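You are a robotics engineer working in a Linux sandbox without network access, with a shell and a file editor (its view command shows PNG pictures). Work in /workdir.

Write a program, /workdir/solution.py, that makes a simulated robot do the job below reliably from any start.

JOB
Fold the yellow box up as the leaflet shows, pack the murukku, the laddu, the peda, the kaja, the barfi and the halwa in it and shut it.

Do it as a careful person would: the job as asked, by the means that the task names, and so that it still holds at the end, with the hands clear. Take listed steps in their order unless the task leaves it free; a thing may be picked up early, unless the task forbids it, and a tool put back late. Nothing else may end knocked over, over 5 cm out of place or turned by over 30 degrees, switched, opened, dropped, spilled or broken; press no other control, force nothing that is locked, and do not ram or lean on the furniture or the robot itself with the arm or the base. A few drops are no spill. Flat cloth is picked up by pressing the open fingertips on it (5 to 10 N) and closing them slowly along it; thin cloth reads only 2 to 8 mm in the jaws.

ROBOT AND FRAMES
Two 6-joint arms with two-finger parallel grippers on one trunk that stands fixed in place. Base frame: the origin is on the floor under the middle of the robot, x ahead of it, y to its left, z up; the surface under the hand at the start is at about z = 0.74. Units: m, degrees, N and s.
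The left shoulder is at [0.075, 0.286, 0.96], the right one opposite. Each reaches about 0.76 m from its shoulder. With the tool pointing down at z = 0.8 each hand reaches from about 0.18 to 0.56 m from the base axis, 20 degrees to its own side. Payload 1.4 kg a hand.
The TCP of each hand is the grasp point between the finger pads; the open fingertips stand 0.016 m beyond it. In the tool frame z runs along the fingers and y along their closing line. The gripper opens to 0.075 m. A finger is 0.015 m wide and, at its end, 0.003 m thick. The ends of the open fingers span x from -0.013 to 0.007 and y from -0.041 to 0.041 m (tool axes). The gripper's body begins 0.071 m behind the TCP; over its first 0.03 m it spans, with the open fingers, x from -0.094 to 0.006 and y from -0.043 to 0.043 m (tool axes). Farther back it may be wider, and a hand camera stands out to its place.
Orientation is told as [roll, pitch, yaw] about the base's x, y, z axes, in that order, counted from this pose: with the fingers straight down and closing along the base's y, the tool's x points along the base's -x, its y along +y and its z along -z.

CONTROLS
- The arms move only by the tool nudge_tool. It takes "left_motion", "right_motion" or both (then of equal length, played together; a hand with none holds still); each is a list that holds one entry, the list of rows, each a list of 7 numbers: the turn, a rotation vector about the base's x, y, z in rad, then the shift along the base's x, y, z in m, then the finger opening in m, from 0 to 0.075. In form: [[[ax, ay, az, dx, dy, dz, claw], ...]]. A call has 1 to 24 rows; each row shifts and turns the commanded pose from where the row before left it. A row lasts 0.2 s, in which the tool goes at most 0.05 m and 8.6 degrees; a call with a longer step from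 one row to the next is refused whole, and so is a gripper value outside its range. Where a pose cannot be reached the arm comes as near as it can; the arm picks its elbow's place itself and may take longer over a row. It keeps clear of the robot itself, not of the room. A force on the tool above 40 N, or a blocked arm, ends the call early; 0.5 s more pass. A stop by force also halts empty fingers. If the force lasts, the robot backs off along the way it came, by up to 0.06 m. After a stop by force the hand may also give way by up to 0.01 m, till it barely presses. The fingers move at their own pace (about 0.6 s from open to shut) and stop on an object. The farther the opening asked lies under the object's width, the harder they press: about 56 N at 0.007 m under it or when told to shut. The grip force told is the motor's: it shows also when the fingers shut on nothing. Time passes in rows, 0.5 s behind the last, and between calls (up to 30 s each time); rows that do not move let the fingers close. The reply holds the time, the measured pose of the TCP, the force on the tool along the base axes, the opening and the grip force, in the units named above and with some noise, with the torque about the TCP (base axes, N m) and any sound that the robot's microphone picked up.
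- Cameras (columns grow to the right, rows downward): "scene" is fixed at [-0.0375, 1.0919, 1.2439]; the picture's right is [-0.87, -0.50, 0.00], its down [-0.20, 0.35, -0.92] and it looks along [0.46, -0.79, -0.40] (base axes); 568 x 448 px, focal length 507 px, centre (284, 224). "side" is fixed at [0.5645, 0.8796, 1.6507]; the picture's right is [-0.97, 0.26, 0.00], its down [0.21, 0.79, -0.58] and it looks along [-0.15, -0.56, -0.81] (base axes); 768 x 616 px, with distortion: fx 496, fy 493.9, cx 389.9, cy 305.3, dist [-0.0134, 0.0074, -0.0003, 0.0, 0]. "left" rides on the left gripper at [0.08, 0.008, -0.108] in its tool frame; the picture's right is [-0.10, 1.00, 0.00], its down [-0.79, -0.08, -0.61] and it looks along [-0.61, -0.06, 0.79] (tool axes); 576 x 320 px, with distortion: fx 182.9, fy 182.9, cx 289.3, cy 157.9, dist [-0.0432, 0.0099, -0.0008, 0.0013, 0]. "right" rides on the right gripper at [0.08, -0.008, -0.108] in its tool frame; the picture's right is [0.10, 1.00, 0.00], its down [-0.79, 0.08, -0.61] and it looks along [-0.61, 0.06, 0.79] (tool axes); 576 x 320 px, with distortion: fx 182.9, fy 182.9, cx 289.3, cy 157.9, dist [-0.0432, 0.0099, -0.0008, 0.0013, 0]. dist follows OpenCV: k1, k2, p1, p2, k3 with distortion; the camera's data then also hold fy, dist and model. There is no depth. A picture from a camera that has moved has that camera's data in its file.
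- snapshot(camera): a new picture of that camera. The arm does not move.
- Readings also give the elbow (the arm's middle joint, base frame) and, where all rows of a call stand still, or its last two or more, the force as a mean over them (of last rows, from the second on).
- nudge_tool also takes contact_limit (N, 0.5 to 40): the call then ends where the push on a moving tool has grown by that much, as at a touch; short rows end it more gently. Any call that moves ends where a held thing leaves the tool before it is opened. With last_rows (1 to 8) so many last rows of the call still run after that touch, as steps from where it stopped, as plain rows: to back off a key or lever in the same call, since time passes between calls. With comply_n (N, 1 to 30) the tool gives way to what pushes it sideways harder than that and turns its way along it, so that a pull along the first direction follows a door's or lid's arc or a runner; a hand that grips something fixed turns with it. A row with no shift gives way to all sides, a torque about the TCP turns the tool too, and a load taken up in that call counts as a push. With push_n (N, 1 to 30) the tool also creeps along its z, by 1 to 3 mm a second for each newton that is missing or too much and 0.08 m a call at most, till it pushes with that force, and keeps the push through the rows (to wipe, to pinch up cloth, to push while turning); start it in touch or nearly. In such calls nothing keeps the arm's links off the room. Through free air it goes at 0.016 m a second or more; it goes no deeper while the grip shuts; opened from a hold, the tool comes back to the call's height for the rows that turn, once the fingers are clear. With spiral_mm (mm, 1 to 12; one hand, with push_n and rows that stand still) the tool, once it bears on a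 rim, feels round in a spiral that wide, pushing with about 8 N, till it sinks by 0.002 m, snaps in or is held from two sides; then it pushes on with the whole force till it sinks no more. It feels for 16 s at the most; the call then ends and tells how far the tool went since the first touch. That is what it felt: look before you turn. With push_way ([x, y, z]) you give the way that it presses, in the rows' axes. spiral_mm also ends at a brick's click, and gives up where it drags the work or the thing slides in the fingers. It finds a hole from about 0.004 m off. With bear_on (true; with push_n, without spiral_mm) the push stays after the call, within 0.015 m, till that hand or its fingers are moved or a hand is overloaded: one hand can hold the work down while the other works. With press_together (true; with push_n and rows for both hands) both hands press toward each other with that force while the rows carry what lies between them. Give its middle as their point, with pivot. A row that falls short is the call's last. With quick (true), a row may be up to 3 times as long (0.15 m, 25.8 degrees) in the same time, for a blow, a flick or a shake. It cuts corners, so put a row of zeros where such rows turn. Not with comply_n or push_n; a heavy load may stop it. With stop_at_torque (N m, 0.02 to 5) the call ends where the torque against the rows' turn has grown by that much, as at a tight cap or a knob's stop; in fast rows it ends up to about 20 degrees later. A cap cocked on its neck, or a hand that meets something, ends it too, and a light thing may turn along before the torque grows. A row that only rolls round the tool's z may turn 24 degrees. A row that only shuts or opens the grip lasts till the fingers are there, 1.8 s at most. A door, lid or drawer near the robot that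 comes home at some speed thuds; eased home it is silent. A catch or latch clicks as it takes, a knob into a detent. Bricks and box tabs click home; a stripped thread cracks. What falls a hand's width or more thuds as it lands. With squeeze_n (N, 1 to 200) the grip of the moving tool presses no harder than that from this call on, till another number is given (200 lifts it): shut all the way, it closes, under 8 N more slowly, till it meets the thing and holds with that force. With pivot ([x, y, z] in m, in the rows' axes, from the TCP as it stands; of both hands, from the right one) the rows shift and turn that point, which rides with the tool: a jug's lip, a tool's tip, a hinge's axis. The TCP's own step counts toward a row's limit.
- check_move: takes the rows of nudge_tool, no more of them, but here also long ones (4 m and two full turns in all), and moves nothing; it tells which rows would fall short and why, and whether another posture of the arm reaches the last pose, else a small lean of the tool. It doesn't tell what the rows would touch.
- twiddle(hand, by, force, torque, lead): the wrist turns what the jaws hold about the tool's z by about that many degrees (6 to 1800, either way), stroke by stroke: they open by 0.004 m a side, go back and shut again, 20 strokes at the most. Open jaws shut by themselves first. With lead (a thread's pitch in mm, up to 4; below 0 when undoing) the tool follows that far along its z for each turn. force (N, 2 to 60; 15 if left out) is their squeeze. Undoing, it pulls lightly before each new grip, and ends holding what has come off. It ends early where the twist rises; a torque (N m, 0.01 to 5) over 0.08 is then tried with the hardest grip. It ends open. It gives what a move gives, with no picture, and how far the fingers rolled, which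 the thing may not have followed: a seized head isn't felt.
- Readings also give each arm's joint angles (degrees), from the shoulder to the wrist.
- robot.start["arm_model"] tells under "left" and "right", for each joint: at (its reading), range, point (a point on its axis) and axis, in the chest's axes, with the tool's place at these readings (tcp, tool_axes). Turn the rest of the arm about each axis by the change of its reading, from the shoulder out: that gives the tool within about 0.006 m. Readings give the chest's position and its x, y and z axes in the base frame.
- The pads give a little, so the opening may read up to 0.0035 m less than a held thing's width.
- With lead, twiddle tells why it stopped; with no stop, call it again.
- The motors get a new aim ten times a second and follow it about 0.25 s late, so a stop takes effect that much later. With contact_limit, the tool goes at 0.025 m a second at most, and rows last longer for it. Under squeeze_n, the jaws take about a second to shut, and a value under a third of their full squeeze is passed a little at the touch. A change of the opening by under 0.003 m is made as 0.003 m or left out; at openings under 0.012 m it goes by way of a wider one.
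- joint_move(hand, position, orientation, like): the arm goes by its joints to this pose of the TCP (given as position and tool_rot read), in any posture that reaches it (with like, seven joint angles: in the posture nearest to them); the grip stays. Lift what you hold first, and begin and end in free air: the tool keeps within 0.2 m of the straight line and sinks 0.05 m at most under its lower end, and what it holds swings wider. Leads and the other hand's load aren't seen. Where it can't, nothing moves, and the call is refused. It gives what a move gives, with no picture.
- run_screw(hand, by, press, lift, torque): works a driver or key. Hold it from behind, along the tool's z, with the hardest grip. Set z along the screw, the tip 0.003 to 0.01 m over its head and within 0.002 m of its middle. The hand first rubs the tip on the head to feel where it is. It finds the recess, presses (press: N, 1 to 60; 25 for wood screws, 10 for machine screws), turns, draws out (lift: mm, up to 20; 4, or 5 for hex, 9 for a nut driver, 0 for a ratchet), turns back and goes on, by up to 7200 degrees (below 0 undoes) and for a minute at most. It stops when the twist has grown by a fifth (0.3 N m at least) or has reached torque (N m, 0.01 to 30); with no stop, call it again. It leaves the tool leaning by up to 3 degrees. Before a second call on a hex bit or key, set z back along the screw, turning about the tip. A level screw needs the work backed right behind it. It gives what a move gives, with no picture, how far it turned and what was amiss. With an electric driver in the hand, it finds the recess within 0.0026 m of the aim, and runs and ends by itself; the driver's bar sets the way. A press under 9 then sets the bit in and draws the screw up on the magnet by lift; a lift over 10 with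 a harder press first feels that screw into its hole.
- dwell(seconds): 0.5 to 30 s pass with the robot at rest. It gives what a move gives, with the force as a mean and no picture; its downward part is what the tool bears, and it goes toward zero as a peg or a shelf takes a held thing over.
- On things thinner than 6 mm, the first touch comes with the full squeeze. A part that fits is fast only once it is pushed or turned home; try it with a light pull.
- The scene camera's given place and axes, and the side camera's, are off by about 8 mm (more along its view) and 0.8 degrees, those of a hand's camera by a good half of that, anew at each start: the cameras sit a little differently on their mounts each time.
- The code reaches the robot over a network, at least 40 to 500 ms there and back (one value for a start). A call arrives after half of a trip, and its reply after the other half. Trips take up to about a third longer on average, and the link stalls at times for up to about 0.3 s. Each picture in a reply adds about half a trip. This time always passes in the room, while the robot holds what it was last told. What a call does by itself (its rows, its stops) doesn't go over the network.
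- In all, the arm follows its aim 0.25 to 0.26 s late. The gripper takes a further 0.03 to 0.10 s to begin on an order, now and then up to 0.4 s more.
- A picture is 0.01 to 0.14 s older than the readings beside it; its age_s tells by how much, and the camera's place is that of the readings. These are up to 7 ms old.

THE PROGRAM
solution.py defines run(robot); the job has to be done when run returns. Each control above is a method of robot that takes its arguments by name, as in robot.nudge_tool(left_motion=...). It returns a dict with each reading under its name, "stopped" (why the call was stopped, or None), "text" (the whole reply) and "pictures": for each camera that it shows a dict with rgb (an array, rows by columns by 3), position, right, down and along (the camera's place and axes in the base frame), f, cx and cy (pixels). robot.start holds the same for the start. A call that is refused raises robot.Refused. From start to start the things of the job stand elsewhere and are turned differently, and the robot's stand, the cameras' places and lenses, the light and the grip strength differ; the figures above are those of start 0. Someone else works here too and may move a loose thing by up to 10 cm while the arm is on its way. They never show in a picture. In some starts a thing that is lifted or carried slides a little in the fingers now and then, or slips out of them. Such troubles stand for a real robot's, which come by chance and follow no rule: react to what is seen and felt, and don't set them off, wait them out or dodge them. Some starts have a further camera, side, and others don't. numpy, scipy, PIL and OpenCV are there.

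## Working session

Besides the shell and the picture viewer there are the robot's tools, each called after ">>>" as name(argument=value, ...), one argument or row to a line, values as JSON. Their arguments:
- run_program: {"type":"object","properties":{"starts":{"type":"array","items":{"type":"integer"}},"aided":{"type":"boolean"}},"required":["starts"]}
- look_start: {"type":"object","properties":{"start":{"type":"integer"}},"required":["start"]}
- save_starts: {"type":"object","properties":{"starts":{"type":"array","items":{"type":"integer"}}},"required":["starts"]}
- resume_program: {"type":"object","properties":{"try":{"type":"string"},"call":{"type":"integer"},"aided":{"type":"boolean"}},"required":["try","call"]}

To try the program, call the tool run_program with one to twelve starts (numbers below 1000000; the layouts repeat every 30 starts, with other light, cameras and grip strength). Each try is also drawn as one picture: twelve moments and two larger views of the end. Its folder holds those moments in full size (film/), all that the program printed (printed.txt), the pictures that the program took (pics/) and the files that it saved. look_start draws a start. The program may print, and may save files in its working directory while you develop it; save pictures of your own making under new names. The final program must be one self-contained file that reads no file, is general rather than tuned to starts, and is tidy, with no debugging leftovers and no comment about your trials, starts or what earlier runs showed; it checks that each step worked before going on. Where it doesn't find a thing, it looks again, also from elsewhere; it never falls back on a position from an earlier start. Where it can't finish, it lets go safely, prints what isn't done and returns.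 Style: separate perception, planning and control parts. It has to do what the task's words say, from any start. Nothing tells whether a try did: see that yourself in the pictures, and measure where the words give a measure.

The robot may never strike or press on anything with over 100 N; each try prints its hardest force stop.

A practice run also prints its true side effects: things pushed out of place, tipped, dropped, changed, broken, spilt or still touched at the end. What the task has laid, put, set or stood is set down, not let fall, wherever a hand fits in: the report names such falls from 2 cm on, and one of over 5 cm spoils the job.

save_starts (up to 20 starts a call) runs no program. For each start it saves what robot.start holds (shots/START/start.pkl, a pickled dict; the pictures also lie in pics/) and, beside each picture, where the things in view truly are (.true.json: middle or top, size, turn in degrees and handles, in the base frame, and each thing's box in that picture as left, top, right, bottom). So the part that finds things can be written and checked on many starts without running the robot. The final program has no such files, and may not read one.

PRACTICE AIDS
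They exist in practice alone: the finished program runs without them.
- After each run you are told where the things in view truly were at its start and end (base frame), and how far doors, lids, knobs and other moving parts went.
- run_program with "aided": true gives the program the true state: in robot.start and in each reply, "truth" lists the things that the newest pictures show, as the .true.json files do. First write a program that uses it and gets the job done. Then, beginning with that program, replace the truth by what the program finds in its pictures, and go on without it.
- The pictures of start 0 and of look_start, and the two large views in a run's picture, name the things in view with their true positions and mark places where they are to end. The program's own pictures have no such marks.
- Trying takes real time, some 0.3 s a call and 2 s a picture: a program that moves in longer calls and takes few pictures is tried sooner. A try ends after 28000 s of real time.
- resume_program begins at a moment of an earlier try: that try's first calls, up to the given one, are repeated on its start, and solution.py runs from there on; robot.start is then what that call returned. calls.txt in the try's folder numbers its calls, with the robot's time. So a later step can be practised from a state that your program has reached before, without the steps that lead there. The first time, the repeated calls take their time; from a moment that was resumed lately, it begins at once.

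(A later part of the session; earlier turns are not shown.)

View /workdir/view/a.png

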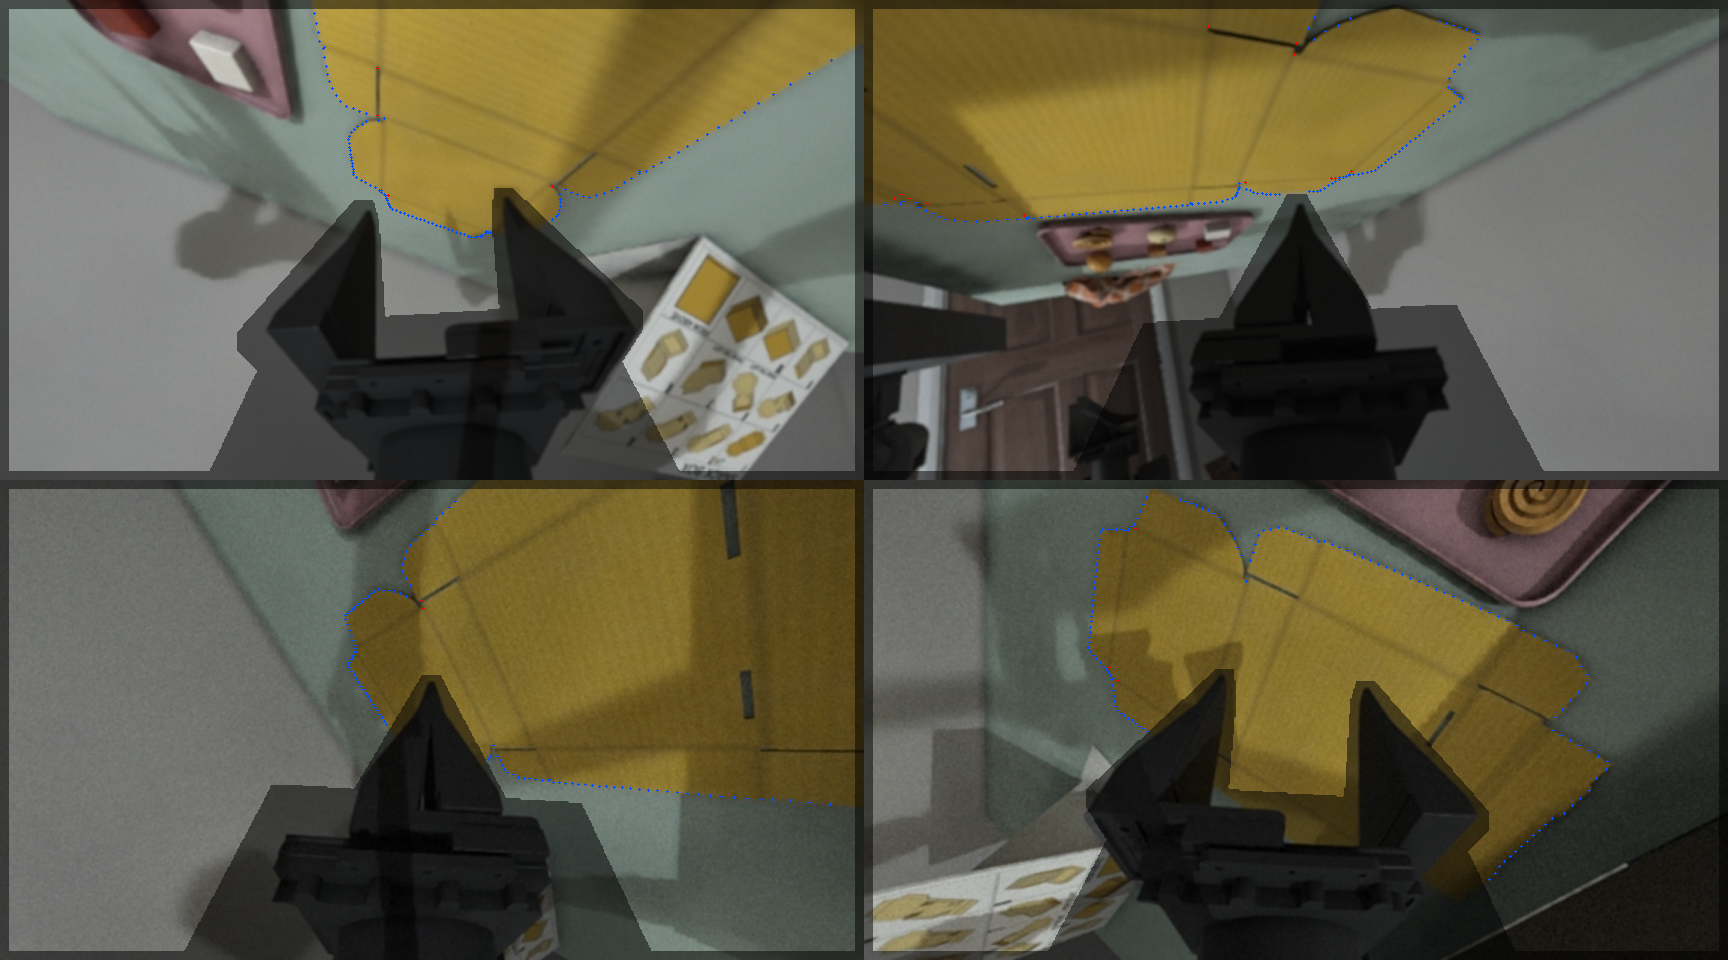

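```bash
cd /workdir && wc -l src/*.py && ls tools dev
```

```text
  313 src/a_base.py
  218 src/b_see.py
  231 src/c_plan.py
  149 src/d_control.py
  501 src/e_job.py
 1412 total
dev:
ba.py
cal0.pkl
cal9.pkl
devtools.py
exp_10.py
exp_11.py
exp_12.py
exp_13.py
exp_14.py
exp_15.py
exp_16.py
exp_17.py
exp_18.py
exp_19.py
exp_2.py
exp_20.py
exp_21.py
exp_22.py
exp_23.py
exp_24.py
exp_25.py
exp_26.py
exp_3.py
exp_4.py
exp_5.py
exp_6.py
exp_7.py
exp_8.py
exp_9.py
exp_cal.py
exp_probe.py
kfit.py
lib.py
lib0.py
offcal.py
pnp.py
steps.py

tools:
body.py
dry.py
exp.sh
feas.py
lg.sh
log.sh
mont.py
re.sh
rect.py
src.py
stiff.py
summ.py
```

```bash
cd /workdir && cat src/a_base.py src/b_see.py
```

```text
"""Fold the yellow snack box, pack the six sweets into it and shut it."""
import copy
import functools
import itertools

import cv2
import numpy as np
from scipy.ndimage import map_coordinates
from scipy.optimize import linear_sum_assignment
from scipy.spatial.distance import cdist
from scipy.spatial.transform import Rotation

# ======================================================================== geometry and models
# Poses are 4 x 4 matrices, lengths are in m and angles in degrees. Leading axes hold batches.

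X, Y, Z = np.eye(3)
HANDS = ("left", "right")
TABLE_Z = 0.74
WIDE = 0.075        # largest finger opening
TIP = 0.016         # from the TCP to the fingertips


def norm(v):
    return np.linalg.norm(v, axis=-1)


def unit(v):
    return np.asarray(v, float) / np.maximum(norm(v), 1e-12)[..., None]


def cross(a, b):
    a, b = np.asarray(a), np.asarray(b)
    return a[..., [1, 2, 0]] * b[..., [2, 0, 1]] - a[..., [2, 0, 1]] * b[..., [1, 2, 0]]


def wrap(angle, period=360.0):
    return (angle + period / 2) % period - period / 2


def bearing(x, y):
    return np.degrees(np.arctan2(y, x))


def shift(x=0.0, y=0.0, z=0.0):
    offset = np.stack(np.broadcast_arrays(x, y, z), -1)
    pose = np.tile(np.eye(4), offset.shape[:-1] + (1, 1))
    pose[..., :3, 3] = offset
    return pose


def turn(axis, angle):
    spin = np.zeros((4, 4))
    spin[:3, :3] = cross(np.eye(3), unit(axis))
    angle = np.radians(angle)[..., None, None]
    return np.eye(4) + np.sin(angle) * spin + (1 - np.cos(angle)) * (spin @ spin)


def turn_by(vector):
    return turn(vector, norm(vector))


def turn_between(first, second):
    """Rotation vector (degrees, base axes) that takes the first pose's axes to the second's."""
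    return Rotation.from_matrix(second[:3, :3] @ first[:3, :3].T).as_rotvec(degrees=True)


def inverse(pose):
    return np.linalg.inv(pose)


def apply(pose, points):
    """One point, or rows of points, carried by a pose."""
    points = np.asarray(points, float)
    offset = pose[..., :3, 3] if points.ndim == 1 else pose[..., None, :3, 3]
    return points @ np.swapaxes(pose[..., :3, :3], -1, -2) + offset


def placed(axes, points):
    """Poses with these axes at these points."""
    poses = axes + 0.0 * np.asarray(points)[..., :1, None]
    poses[..., :3, 3] = points
    return poses


def grid(*values):
    return [np.array(column, float) for column in zip(*itertools.product(*values))]


def between(first, second, step=0.03, angle=6.0):
    """Even steps from the first pose (left out) to the second."""
    way, spin = second[:3, 3] - first[:3, 3], turn_between(first, second)
    count = int(np.ceil(max(1.0, norm(way) / step, norm(spin) / angle)))
    parts = np.arange(1, count + 1) / count
    poses = turn(spin, parts * norm(spin)) @ first
    poses[:, :3, 3] = first[:3, 3] + parts[:, None] * way
    return poses


DOWN = turn(Y, 180.0)   # the tool with its fingers straight down


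class Arm:
    """Kinematics of one arm. Its poses are those of the point between the fingertips, in tool axes."""

    JOINTS = [0, 1, 3, 4, 5, 6]
    NEUTRAL = np.array([0.0, 0.0, 90.0, 0.0, 90.0, 0.0])       # upper arm upright, the rest straight ahead
    SAG = np.array([0.0, 0.05, 0.0, 0.56, 0.6, 0.0])           # degrees that a link bends per N m
    PLAY = np.array([0.17, 0.07, 0.0, 0.03, 0.09, 0.07])       # degrees that a link trails its motor
    STIFFNESS = np.array([80.0, 85.0, 85.0, 14.0, 12.0, 10.0])  # N m per rad
    WEIGHTS = np.array([0.0, 12.7, 8.8, 4.4, 3.4, 5.4])        # N
    # Errors: joint zeros (6), shift and tilt of the base (3 + 2), shift and turn of the camera (3 + 3).
    ERROR_MEAN = np.r_[np.zeros(10), -0.5, np.zeros(6)]
    ERROR_SPREAD = np.r_[0.3, 0.5, 0.5, 3.0, 0.6, 2.5, 0.010, 0.005, 0.005, 0.4, 0.4, [0.005] * 3, [0.35] * 3]
    # Drag: friction at no load (6, degrees), friction per load (6), share of the weight that no motor bears (1).
    DRAG_MEAN = np.r_[0.25, 0.5, 0.5, 0.6, 0.75, 0.8, [0.18] * 6, 0.05]
    DRAG_SPREAD = np.r_[[0.2] * 6, [0.06] * 6, 0.06]

    def __init__(self, description, chest):
        self.limits = np.array(description["range"], float)[self.JOINTS]
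        self.zero = np.array(description["at"], float)[self.JOINTS]
        self.points = apply(chest, np.array(description["point"], float)[self.JOINTS])
        self.axes = unit(np.array(description["axis"], float)[self.JOINTS] @ chest[:3, :3].T)
        tool = shift(*description["tcp"])
        tool[:3, :3] = Rotation.from_matrix(np.array(description["tool_axes"], float).T).as_matrix()
        self.tool = chest @ tool @ shift(z=TIP)
        self.tool, self.axes, self.points = self.chain(self.NEUTRAL)[:3]
        self.zero = self.NEUTRAL
        self.errors, self.drag = self.ERROR_MEAN, self.DRAG_MEAN
        self.eye = np.eye(4)                                       # the camera's pose in the tool

    def chain(self, q):
        """The tool's pose, the joints' axes and points on them, and each link's motion from neutral."""
        link, links = np.eye(4), []
        for joint, (axis, point) in enumerate(zip(self.axes, self.points)):
            motion = turn(axis, q[..., joint] - self.zero[joint])
            motion[..., :3, 3] = point - motion[..., :3, :3] @ point
            link = link @ motion
            links.append(link)
        links = np.stack(links, -3)
        axes = (links[..., :3, :3] @ self.axes[..., None])[..., 0]
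        points = (links[..., :3, :3] @ self.points[..., None])[..., 0] + links[..., :3, 3]
        return link @ self.tool, axes, points, links

    def unchain(self, pose):
        """Joint angles for a pose, elbow up. Beyond the arm's reach the elbow's angle passes its limit."""
        base, shoulder, elbow, bend = self.points[:4]
        wrist = np.array([self.points[4, 0], *self.points[5, 1:]])
        motion = pose @ inverse(self.tool)
        reach = apply(motion, wrist) - base
        swing = bearing(reach[..., 0], reach[..., 1])
        hand = turn(Z, -swing) @ motion
        pitch = bearing(hand[..., 0, 0], -hand[..., 2, 0])
        yaw = np.degrees(np.arcsin(np.clip(hand[..., 1, 0], -1.0, 1.0)))
        roll = bearing(hand[..., 1, 1], -hand[..., 1, 2])
        first, upper, fore, last = (v[0] - 1j * v[2] for v in (shoulder - base, elbow - shoulder, bend - elbow, wrist - bend))
        span = norm(reach[..., :2]) - 1j * reach[..., 2] - first - last * np.exp(1j * np.radians(pitch))
        cosine = (abs(span) ** 2 - abs(upper) ** 2 - abs(fore) ** 2) / (2 * abs(upper) * abs(fore))
        knee = np.arccos(np.clip(cosine, -1.0, 1.0)) - np.angle(fore / upper)
        lift = np.degrees(np.angle(span / (upper + fore * np.exp(1j * knee))))
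        knee = np.degrees(knee)
        angles = np.stack([swing, lift, knee, wrap(pitch - lift - knee), yaw, roll], -1)
        return self.NEUTRAL + angles * np.sign(self.axes.sum(1))

    def angles(self, pose):
        """Like unchain, without what the small skews of the axes leave over."""
        q = self.unchain(pose)
        return q + wrap(q - self.unchain(self.chain(q)[0]))

    def load(self, q):
        """The torque of the arm's own weight on each joint."""
        pose, axes, points = self.chain(q)[:3]
        centres = np.concatenate([(points[..., :3, :] + points[..., 1:4, :]) / 2, points[..., 4:, :],
                                  apply(pose, [[-0.044, 0.0, -0.101]])], -2)
        beyond = np.triu(np.ones((6, 6))) * self.WEIGHTS
        return (axes * cross(beyond @ centres - beyond.sum(1)[:, None] * points, -Z)).sum(-1)

    def torques(self, q, force):
        pose, axes, points = self.chain(q)[:3]
        return (cross(axes, pose[..., None, :3, 3] - points) * np.asarray(force)[..., None, :]).sum(-1)

    def give(self, q, force):
        """How far the command has to lie beyond q for the fingertips to push with this force."""
        torques = self.torques(q, force)
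        return np.degrees(torques / self.STIFFNESS) + self.SAG * torques

    def drag_terms(self, q, way, force):
        """How far each joint trails its command, per unit of each of the figures in DRAG_MEAN."""
        load, degrees = self.load(q), np.degrees(1.0 / self.STIFFNESS)
        return np.c_[np.diag(way), np.diag(way * np.abs(load - self.torques(q, force)) * degrees), -load * degrees]

    def mount(self, errors):
        return shift(*(self.points[0] + errors[6:9])) @ turn_by([*errors[9:11], 0.0]) @ shift(*-self.points[0])

    def pose(self, q, way=0.0, errors=None):
        """The true pose when the motors read q, having last turned that way."""
        errors = self.errors if errors is None else errors
        return self.mount(errors) @ self.chain(q + errors[:6] + self.SAG * self.load(q) - self.PLAY * way)[0]

    def camera(self, q, way=0.0, errors=None):
        """The true pose of the hand's camera."""
        errors = self.errors if errors is None else errors
        return self.pose(q, way, errors) @ placed(turn_by(errors[14:]) @ self.eye, self.eye[:3, 3] + errors[11:14])

    def solve(self, pose):
        """What the motors read when the tool truly has this pose."""
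        q = self.angles(inverse(self.mount(self.errors)) @ pose) - self.errors[:6]
        return q - self.SAG * self.load(q)

    def room(self, q):
        """Degrees left to the nearest joint limit."""
        return np.minimum(q - self.limits[:, 0], self.limits[:, 1] - q).min(-1)


CARD = 0.003        # thickness of the card


def mirrored(half):
    return half + [(r, -t) for r, t in half[::-1]]


def pattern():
    """The blank in mm. For each panel: its parent, its hinge's place, the way it points, and its outline.

    The box's x runs from the front wall to the lid. A panel's own x runs out from its hinge, its y along
    the hinge and its z out of its inner face.
    """
    panels = {
        "floor": (None, 0.0, 0.0, 0, mirrored([(-85.0, -95.0), (85.0, -95.0)])),
        "front wall": ("floor", -86.6, 0.0, 180, mirrored([(0.0, -96.0), (50.9, -96.0)])),
        "wall top": ("front wall", -137.5, 0.0, 180, mirrored([(0.0, -94.2), (6.8, -94.2)])),
        "inner wall": ("wall top", -144.3, 0.0, 180, mirrored(
            [(0.0, -94.2), (50.0, -91.5), (50.0, -72.0), (52.9, -71.0), (52.9, -37.0), (50.0, -36.0)])),
        "back wall": ("floor", 86.8, 0.0, 0, mirrored([(0.0, -96.0), (50.7, -96.0)])),
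        "lid": ("back wall", 137.5, 0.0, 0, mirrored([(0.0, -92.2), (164.5, -92.2)])),
        "tuck flap": ("lid", 302.0, 0.0, 0, mirrored([(0.0, -87.7), (43.0, -75.7)])),
    }
    ear = [(0.0, 3.0), (60.0, 3.0), (60.0, 39.5), (40.5, 49.8), (0.0, 49.8)]
    wing = [(0.0, 7.2), (1.8, 7.2), (16.3, 14.0), (32.3, 32.5), (43.1, 55.5), (43.1, 141.5), (0.0, 158.2)]
    for name, side in (("left", 1), ("right", -1)):
        panels[name + " side"] = ("floor", 0.0, side * 96.5, side * 90, mirrored([(0.0, -85.0), (51.5, -85.0)]))
        panels[name + " front ear"] = (name + " side", -83.0, side * 96.5, 180, [(r, -side * t) for r, t in ear])
        panels[name + " back ear"] = (name + " side", 83.0, side * 96.5, 0, [(r, side * t) for r, t in ear])
        panels[name + " wing"] = ("lid", 137.5, side * 92.2, side * 90, [(r, -side * t) for r, t in wing])
    return panels


def edge_samples(step=7.0):
    """Points along the panels' outlines: the panel's number, the place and the way out of the panel."""
    samples = []
    for number, (*_, outline) in enumerate(pattern().values()):
        outline = np.array(outline)
        for start, end in zip(outline, np.roll(outline, -1, 0)):
            out, count = unit((end - start)[::-1] * [1, -1]), int(norm(end - start) / step)
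            out *= np.sign(out @ (start - outline.mean(0)))
            samples += [(number, *(start + (end - start) * (k + 0.5) / count) / 1000, *out) for k in range(count)]
    return np.array(samples)


class Box:
    """The box as a tree of flat panels: where it lies and how far each hinge is folded."""

    PANELS = list(pattern())
    PARENT = {name: panel[0] for name, panel in pattern().items()}
    FLAT = {name: shift(u / 1000, v / 1000, CARD / 2) @ turn(Z, way) for name, (_, u, v, way, _) in pattern().items()}
    OUTLINE = {name: np.array(panel[4]) / 1000 for name, panel in pattern().items()}
    SAMPLES = edge_samples()
    OWNERS = SAMPLES[:, 0].astype(int)

    def __init__(self, pose, angles=None):
        self.pose = pose
        self.angles = dict.fromkeys(self.PANELS, 0.0) | (angles or {})

    def folded(self, angles):
        return Box(self.pose, self.angles | angles)

    def at(self, pose):
        return Box(pose, self.angles)

    @classmethod
    def hangs_on(cls, name, hinges):
        return name is not None and (name in hinges or cls.hangs_on(cls.PARENT[name], hinges))

    @classmethod
    def moved_by(cls, hinges):
        """Which of the edge samples these hinges move."""
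        return np.array([cls.hangs_on(name, hinges) for name in cls.PANELS])[cls.OWNERS]

    def frame(self, name, angle=None):
        """A panel's pose, if need be at other angles of its own hinge."""
        parent = self.PARENT[name]
        if parent is None:
            return self.pose @ self.FLAT[name]
        angle = self.angles[name] if angle is None else angle
        return self.frame(parent) @ (inverse(self.FLAT[parent]) @ self.FLAT[name]) @ turn(-Y, angle)

    def frames(self):
        return np.stack(np.broadcast_arrays(*map(self.frame, self.PANELS)), -3)

    def edges(self, chosen=slice(None)):
        """The edge samples' places, their ways out of their panels, and the panels' normals."""
        frames, (_, r, t, out_r, out_t) = self.frames()[..., self.OWNERS[chosen], :3, :], self.SAMPLES[chosen].T[..., None]
        return frames[..., 3] + r * frames[..., 0] + t * frames[..., 1], out_r * frames[..., 0] + out_t * frames[..., 1], frames[..., 2]

    def corners(self, name):
        return apply(self.frame(name), np.pad(self.OUTLINE[name], ((0, 0), (0, 1))))


# Length, width and height of the sweets, in the order of packing.
SWEETS = {"murukku": (0.050, 0.050, 0.017), "laddu": (0.037, 0.037, 0.034), "peda": (0.042, 0.042, 0.018),
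          "kaja": (0.038, 0.029, 0.019), "barfi": (0.040, 0.040, 0.018), "halwa": (0.044, 0.030, 0.020)}
ROUND = ("murukku", "laddu", "peda")


# ======================================================================== perception

# Colours as log(red / green) and log(blue / green).
TINTS = [("table", -0.09, -0.11), ("tray", 0.28, -0.02), ("tray", 0.42, 0.0), ("white", 0.0, -0.05), ("cream", 0.09, -0.29),
         ("red", 0.8, -0.15), ("brown", 0.31, -0.62), ("brown", 0.34, -0.88), ("brown", 0.44, -0.7),
         ("card", 0.14, -0.72), ("card", 0.19, -0.92), ("card", 0.25, -1.2)]
SWEET_TINTS = {"murukku": ("brown", 0.31, -0.65), "laddu": ("brown", 0.33, -0.87), "kaja": ("brown", 0.42, -0.68),
               "peda": ("cream", 0.09, -0.29), "barfi": ("white", 0.02, -0.08), "halwa": ("red", 0.8, -0.15)}
STAND_EDGE = (0.16, 0.84)       # x and z of the lower front edge of the robot's stand
WOBBLE = np.array([0.0007] * 3 + [0.17] * 3)    # how far a camera may be off its calibrated pose


def told_pose(picture):
    pose = shift(*picture["position"])
    pose[:3, :3] = Rotation.from_matrix(np.array([picture["right"], picture["down"], picture["along"]], float).T).as_matrix()
    return pose


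def twist(first, second):
    """The small motion between two poses, as a shift and a turn (rad) about the base's origin."""
    motion = second @ inverse(first)
    return np.concatenate([motion[..., :3, 3], motion[..., [2, 0, 1], [1, 2, 0]]], -1)


def twists(function, values, spreads):
    """How the pose that a function gives moves when each value changes by its spread."""
    return twist(function(values), np.array([function(values + 1e-4 * step) for step in np.diag(spreads)])) / 1e-4


class View:
    """A picture of a hand's camera. Balls (x, y, z, radius) cover what the other arm hides."""

    def __init__(self, picture, arm, way, opening, balls):
        self.arm, self.way = arm, way
        self.q = arm.angles(told_pose(picture) @ inverse(arm.eye))
        self.focal, self.centre = np.array([picture["f"], picture["fy"]]), np.array([picture["cx"], picture["cy"]]) - 0.5
        self.distortion = np.array(picture["dist"], float)
        self.wobble = np.zeros(6)
        self.settle()
        red, green, blue = cv2.split(cv2.GaussianBlur(np.asarray(picture["rgb"], np.float32), (0, 0), 0.8) + 4.0)
        self.tint = np.log(np.dstack([red / green, blue / green]))
        cast = self.tint - TINTS[0][1:]
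        cast = cast[(cast[..., 0] < 0.045) & (norm(cast) < 0.09)]
        self.tint -= np.median(cast, 0) if len(cast) > 8000 else 0.0
        self.seen = self.unhidden(opening, balls)
        self.chroma = red - blue
        self.yellow = np.where(self.tint[..., 1] < -0.48, 1.0, -1.0) * self.seen
        disc = cv2.getStructuringElement(cv2.MORPH_ELLIPSE, (9, 9))
        self.grooves = cv2.morphologyEx(np.log(np.maximum(self.chroma, 4.0)), cv2.MORPH_BLACKHAT, disc)
        self.grooves *= cv2.morphologyEx(self.yellow, cv2.MORPH_CLOSE, disc) > 0.0

    def camera(self, errors, wobble):
        return self.arm.camera(self.q, self.way, errors) @ shift(*wobble[:3]) @ turn_by(wobble[3:])

    def settle(self):
        self.pose = self.camera(self.arm.errors, self.wobble)

    def unhidden(self, opening, balls):
        mask = np.ones(self.tint.shape[:2], np.uint8)
        finger = np.array([(0.004, 0, 0.002), (-0.01, 0, 0.002), (0.006, 0.022, -0.076), (0.006, 0, -0.076), (-0.09, 0, -0.071),
                           (-0.09, 0.02, -0.076)]) + opening / 2 * Y
        palm = np.transpose(grid((0.006, -0.05), (-0.046, 0.046), (-0.073, -0.136)))
        for part in (finger, finger * [1, -1, 1], palm):
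            cv2.fillConvexPoly(mask, cv2.convexHull(self.pixels(apply(self.arm.pose(self.q, self.way), part)).astype(np.int32)), 0)
        for ball in balls[apply(inverse(self.pose), balls[:, :3])[:, 2] > 0.02]:
            rim = ball[:3] + (ball[3] + 0.008) * unit(np.transpose(grid(*[(-1, 0, 1)] * 3)))
            cv2.fillConvexPoly(mask, cv2.convexHull(self.pixels(rim).astype(np.int32)), 0)
        return cv2.erode(mask, np.ones((13, 13), np.uint8), borderValue=0).astype(np.float32)

    def pixels(self, points):
        local = (points - self.pose[:3, 3]) @ self.pose[:3, :3]
        x, y = np.moveaxis(local[..., :2] / np.maximum(local[..., 2:], 0.2 * norm(local)[..., None]), -1, 0)
        (k1, k2, p1, p2, k3), square = self.distortion, np.minimum(x * x + y * y, 4.0)
        gain = 1.0 + square * (k1 + square * (k2 + square * k3))
        return self.centre + self.focal * np.stack([x * gain + 2 * p1 * x * y + p2 * (square + 2 * x * x),
                                                    y * gain + 2 * p2 * x * y + p1 * (square + 2 * y * y)], -1)

    def point(self, pixel, height):
        """What a pixel shows if it lies at that height."""
        flat = cv2.undistortPoints(((pixel - self.centre) / self.focal).reshape(1, 1, 2), np.eye(3), self.distortion)
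        ray = self.pose[:3, :3] @ np.r_[flat.ravel(), 1.0]
        return self.pose[:3, 3] + ray * (height - self.pose[2, 3]) / min(ray[2], -1e-3)

    def sample(self, image, points, order=0):
        return map_coordinates(image, np.moveaxis(self.pixels(points)[..., ::-1], -1, 0), order=order)

    def labels(self):
        return cdist(self.tint.reshape(-1, 2), [tint[1:] for tint in TINTS]).argmin(1).reshape(self.seen.shape)

    def coloured(self, colour):
        return np.array([tint[0] == colour for tint in TINTS], np.uint8)[self.labels] * (self.seen > 0.0)

    def outlines(self, box, chosen):
        """Edge samples on the panels' near faces, their ways out, a pixel's step across them, and which face upward."""
        points, outward, normals = box.edges(chosen)
        rays = points - self.pose[:3, 3]
        across = unit(cross(rays, cross(outward, normals)))
        across *= (np.sign((across * outward).sum(-1)) * norm(rays) / self.focal[0])[..., None]
        rims = (outward[..., 2] > 0.6) & box.moved_by(("left side", "right side"))[chosen]
        return points - CARD / 2 * np.sign((normals * rays).sum(-1))[..., None] * normals, points, outward, across, rims


def evidence(view, box, chosen, slack):
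    """For each edge sample: 1 where the picture shows it within so many pixels, -1 where it shows no card."""
    faces, middles, outward, across, rims = view.outlines(box, chosen)
    inside = view.sample(view.yellow, faces - slack * norm(across)[..., None] * outward)
    shown = (inside > 0.0) & (view.sample(view.yellow, faces + (slack + 1.0) * across) < 0.0)
    if rims.any():
        grooves = cv2.dilate(view.grooves, np.ones((int(slack) // 2 * 2 + 1,) * 2, np.uint8))
        shown = np.maximum(shown, rims * np.clip(view.sample(grooves, middles) / 0.3, 0.0, 1.5))
    return shown - 1.0 * (inside < 0.0)


def match_edges(view, box, chosen, reach):
    """Look for the box's outline and rims within so many pixels.

    Gives the samples that should show, their places, a pixel's step across them and how many steps off they
    were found (nan if not at all).
    """
    faces, middles, _, across, rims = view.outlines(box, chosen)
    covered = np.zeros(view.seen.shape, np.uint8)
    for name in Box.PANELS:
        cv2.fillPoly(covered, [(8 * view.pixels(box.corners(name))).astype(np.int32)], 1, shift=3)
    outer = view.sample(covered, faces + 4.0 * across) == 0
    rise = (STAND_EDGE[1] - faces[:, 2]) / (view.pose[2, 3] - faces[:, 2])
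    clear = faces[:, 0] + rise.clip(0.0, 1.0) * (view.pose[0, 3] - faces[:, 0]) > STAND_EDGE[0] + 0.015
    used = (outer | rims) & clear & (view.sample(view.seen, faces + 4.0 * across) * view.sample(view.seen, faces - 3.0 * across) > 0.0)
    points, across, outer = np.where(outer[:, None], faces, middles)[used], across[used], outer[used]
    steps = np.arange(-reach - 3.0, reach + 4.1, 0.5)
    lines = points[:, None] + steps[:, None] * across[:, None]
    yellow, chroma, grooves = view.sample(view.yellow, lines), view.sample(view.chroma, lines, 1), view.sample(view.grooves, lines, 1)
    response = np.where(outer[:, None], (chroma[:, 4:-10] - chroma[:, 8:-6]) / 8.0, grooves[:, 6:-8] / 0.15)
    valid = ~outer[:, None] | (yellow[:, 2:-12] > 0.0) & (yellow[:, 14:] < 0.0)
    before, middle, after = response[:, :-2], response[:, 1:-1], response[:, 2:]
    peaks = valid[:, 1:-1] & (middle > 1.0) & (middle >= before) & (middle > after)
    best = np.arange(len(points)), (peaks * middle * np.exp(-(steps[7:-9] / reach) ** 2)).argmax(1)
    offsets = (steps[7:-9] + 0.25 * (before - after) / np.minimum(before + after - 2 * middle, -1e-6))[best]
    return np.flatnonzero(chosen)[used], points, across, np.where(peaks[best], offsets, np.nan)


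def fit_box(views, box, spreads, reaches, chosen=None, calibrate=False):
    """Fit the box's pose, the hinges that are given a spread and, if asked, the arms' errors to the pictures.

    Gives the box and, for each edge sample, how often it should have shown and how often it did.
    """
    chosen = np.ones(len(Box.OWNERS), bool) if chosen is None else chosen
    arms = list(dict.fromkeys(view.arm for view in views)) if calibrate else []
    scale, start = np.r_[0.03, 0.03, 10.0, list(spreads.values())], box
    moved = np.transpose([np.ones(len(chosen))] * 3 + [Box.moved_by((name,)) for name in spreads])
    state = np.concatenate([0.0 * scale] + [(arm.errors - Arm.ERROR_MEAN) / Arm.ERROR_SPREAD for arm in arms]
                           + [view.wobble / WOBBLE for view in views])
    own, *slots = np.split(np.arange(len(state)), np.cumsum([len(scale)] + [17] * len(arms) + [6] * (len(views) - 1)))
    slots, sways = dict(zip(arms + views, slots)), {}
    for view in views:
        sways[view] = np.zeros((len(state), 6))
        sways[view][slots[view]] = twists(functools.partial(view.camera, view.arm.errors), view.wobble, WOBBLE)
        if calibrate:
            sways[view][slots[view.arm]] = twists(functools.partial(view.camera, wobble=view.wobble), view.arm.errors, Arm.ERROR_SPREAD)
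    for reach in reaches:
        motions = np.r_[twists(lambda move: shift(*move[:2]) @ box.pose @ turn(Z, move[2]), np.zeros(3), scale[:3]),
                        np.reshape([twists(lambda angle: box.frame(name, angle[0]), np.zeros(1), [spread]) for name, spread in spreads.items()], (-1, 6))]
        slopes, misses, due, shown = [], [], np.zeros(len(chosen)), np.zeros(len(chosen))
        for view in views:
            samples, points, across, offsets = match_edges(view, box, chosen, reach)
            pulls = np.c_[across, cross(points, across)] / norm(across)[:, None] ** 2
            slope = -pulls @ sways[view].T
            slope[:, own] = pulls @ motions.T * moved[samples]
            slopes.append(slope[np.isfinite(offsets)])
            misses.append(offsets[np.isfinite(offsets)])
            due[samples] += 1
            shown[samples] += np.abs(offsets) < 2.0
        slopes, misses, noise = np.concatenate(slopes), np.concatenate(misses), max(0.5, reach / 6)
        step = np.zeros(len(state))
        for width in (4.0, 3.0, 2.0, 1.0, 1.0, 1.0):
            weighted = slopes.T / (1.0 + ((misses - slopes @ step) / (noise * width)) ** 2) / (2.0 * noise) ** 2
            step = np.linalg.solve(weighted @ slopes + np.eye(len(state)), weighted @ misses - state)
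        state = state + step
        x, y, yaw, *folds = state[own] * scale
        box = Box(shift(x, y) @ start.pose @ turn(Z, yaw), start.angles | {name: start.angles[name] + fold for name, fold in zip(spreads, folds)})
        for arm in arms:
            arm.errors = Arm.ERROR_MEAN + Arm.ERROR_SPREAD * state[slots[arm]]
        for view in views:
            view.wobble = WOBBLE * state[slots[view]]
            view.settle()
    return box, due, shown


def search_box(views, box, chosen, reach):
    """The box's pose on a coarse grid round the one given that fits the pictures best."""
    chosen = chosen & (np.arange(len(chosen)) % 6 == 0)
    for step, count, slack in ((0.02, int(reach / 0.02), 12.0), (0.007, 3, 5.0)):
        x, y, yaw = grid(*[step * np.arange(-count, count + 1)] * 2, 350.0 * step * np.arange(-4, 5))
        poses = shift(x, y) @ box.pose @ turn(Z, yaw)
        box = box.at(poses[sum(evidence(view, box.at(poses), chosen, slack).sum(1) for view in views).argmax()])
    return box


def find_box(views, box, doubts):
    """Find the box near where it should be, or else anywhere about. Gives None if the pictures don't fit.

    Each doubt gives, for some hinges, rows of angles that they may have.
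    """
    doubted = [name for doubt in doubts for name in doubt]
    sure = ~Box.moved_by(doubted)
    spreads = {name: 6.0 if name in doubted else 2.0 for name, angle in box.angles.items() if name in doubted or angle > 8.0}
    for wide in (False, True):
        found = fit_box(views, search_box(views, box, sure, 0.12) if wide else box, {}, (12, 8, 5, 3), sure)[0]
        for doubt in doubts:
            scores = sum(evidence(view, found.folded(doubt), Box.moved_by(doubt), slack).sum(1) for view in views for slack in (2.0, 5.0))
            found = found.folded({name: angles[scores.argmax()] for name, angles in doubt.items()})
        found, due, shown = fit_box(views, found, spreads, (6, 4, 3, 3))
        find_box.log = (wide, due, shown)  # DEV
        if shown.sum() > max(40.0, 0.6 * due.sum()):
            return found
    return None
```

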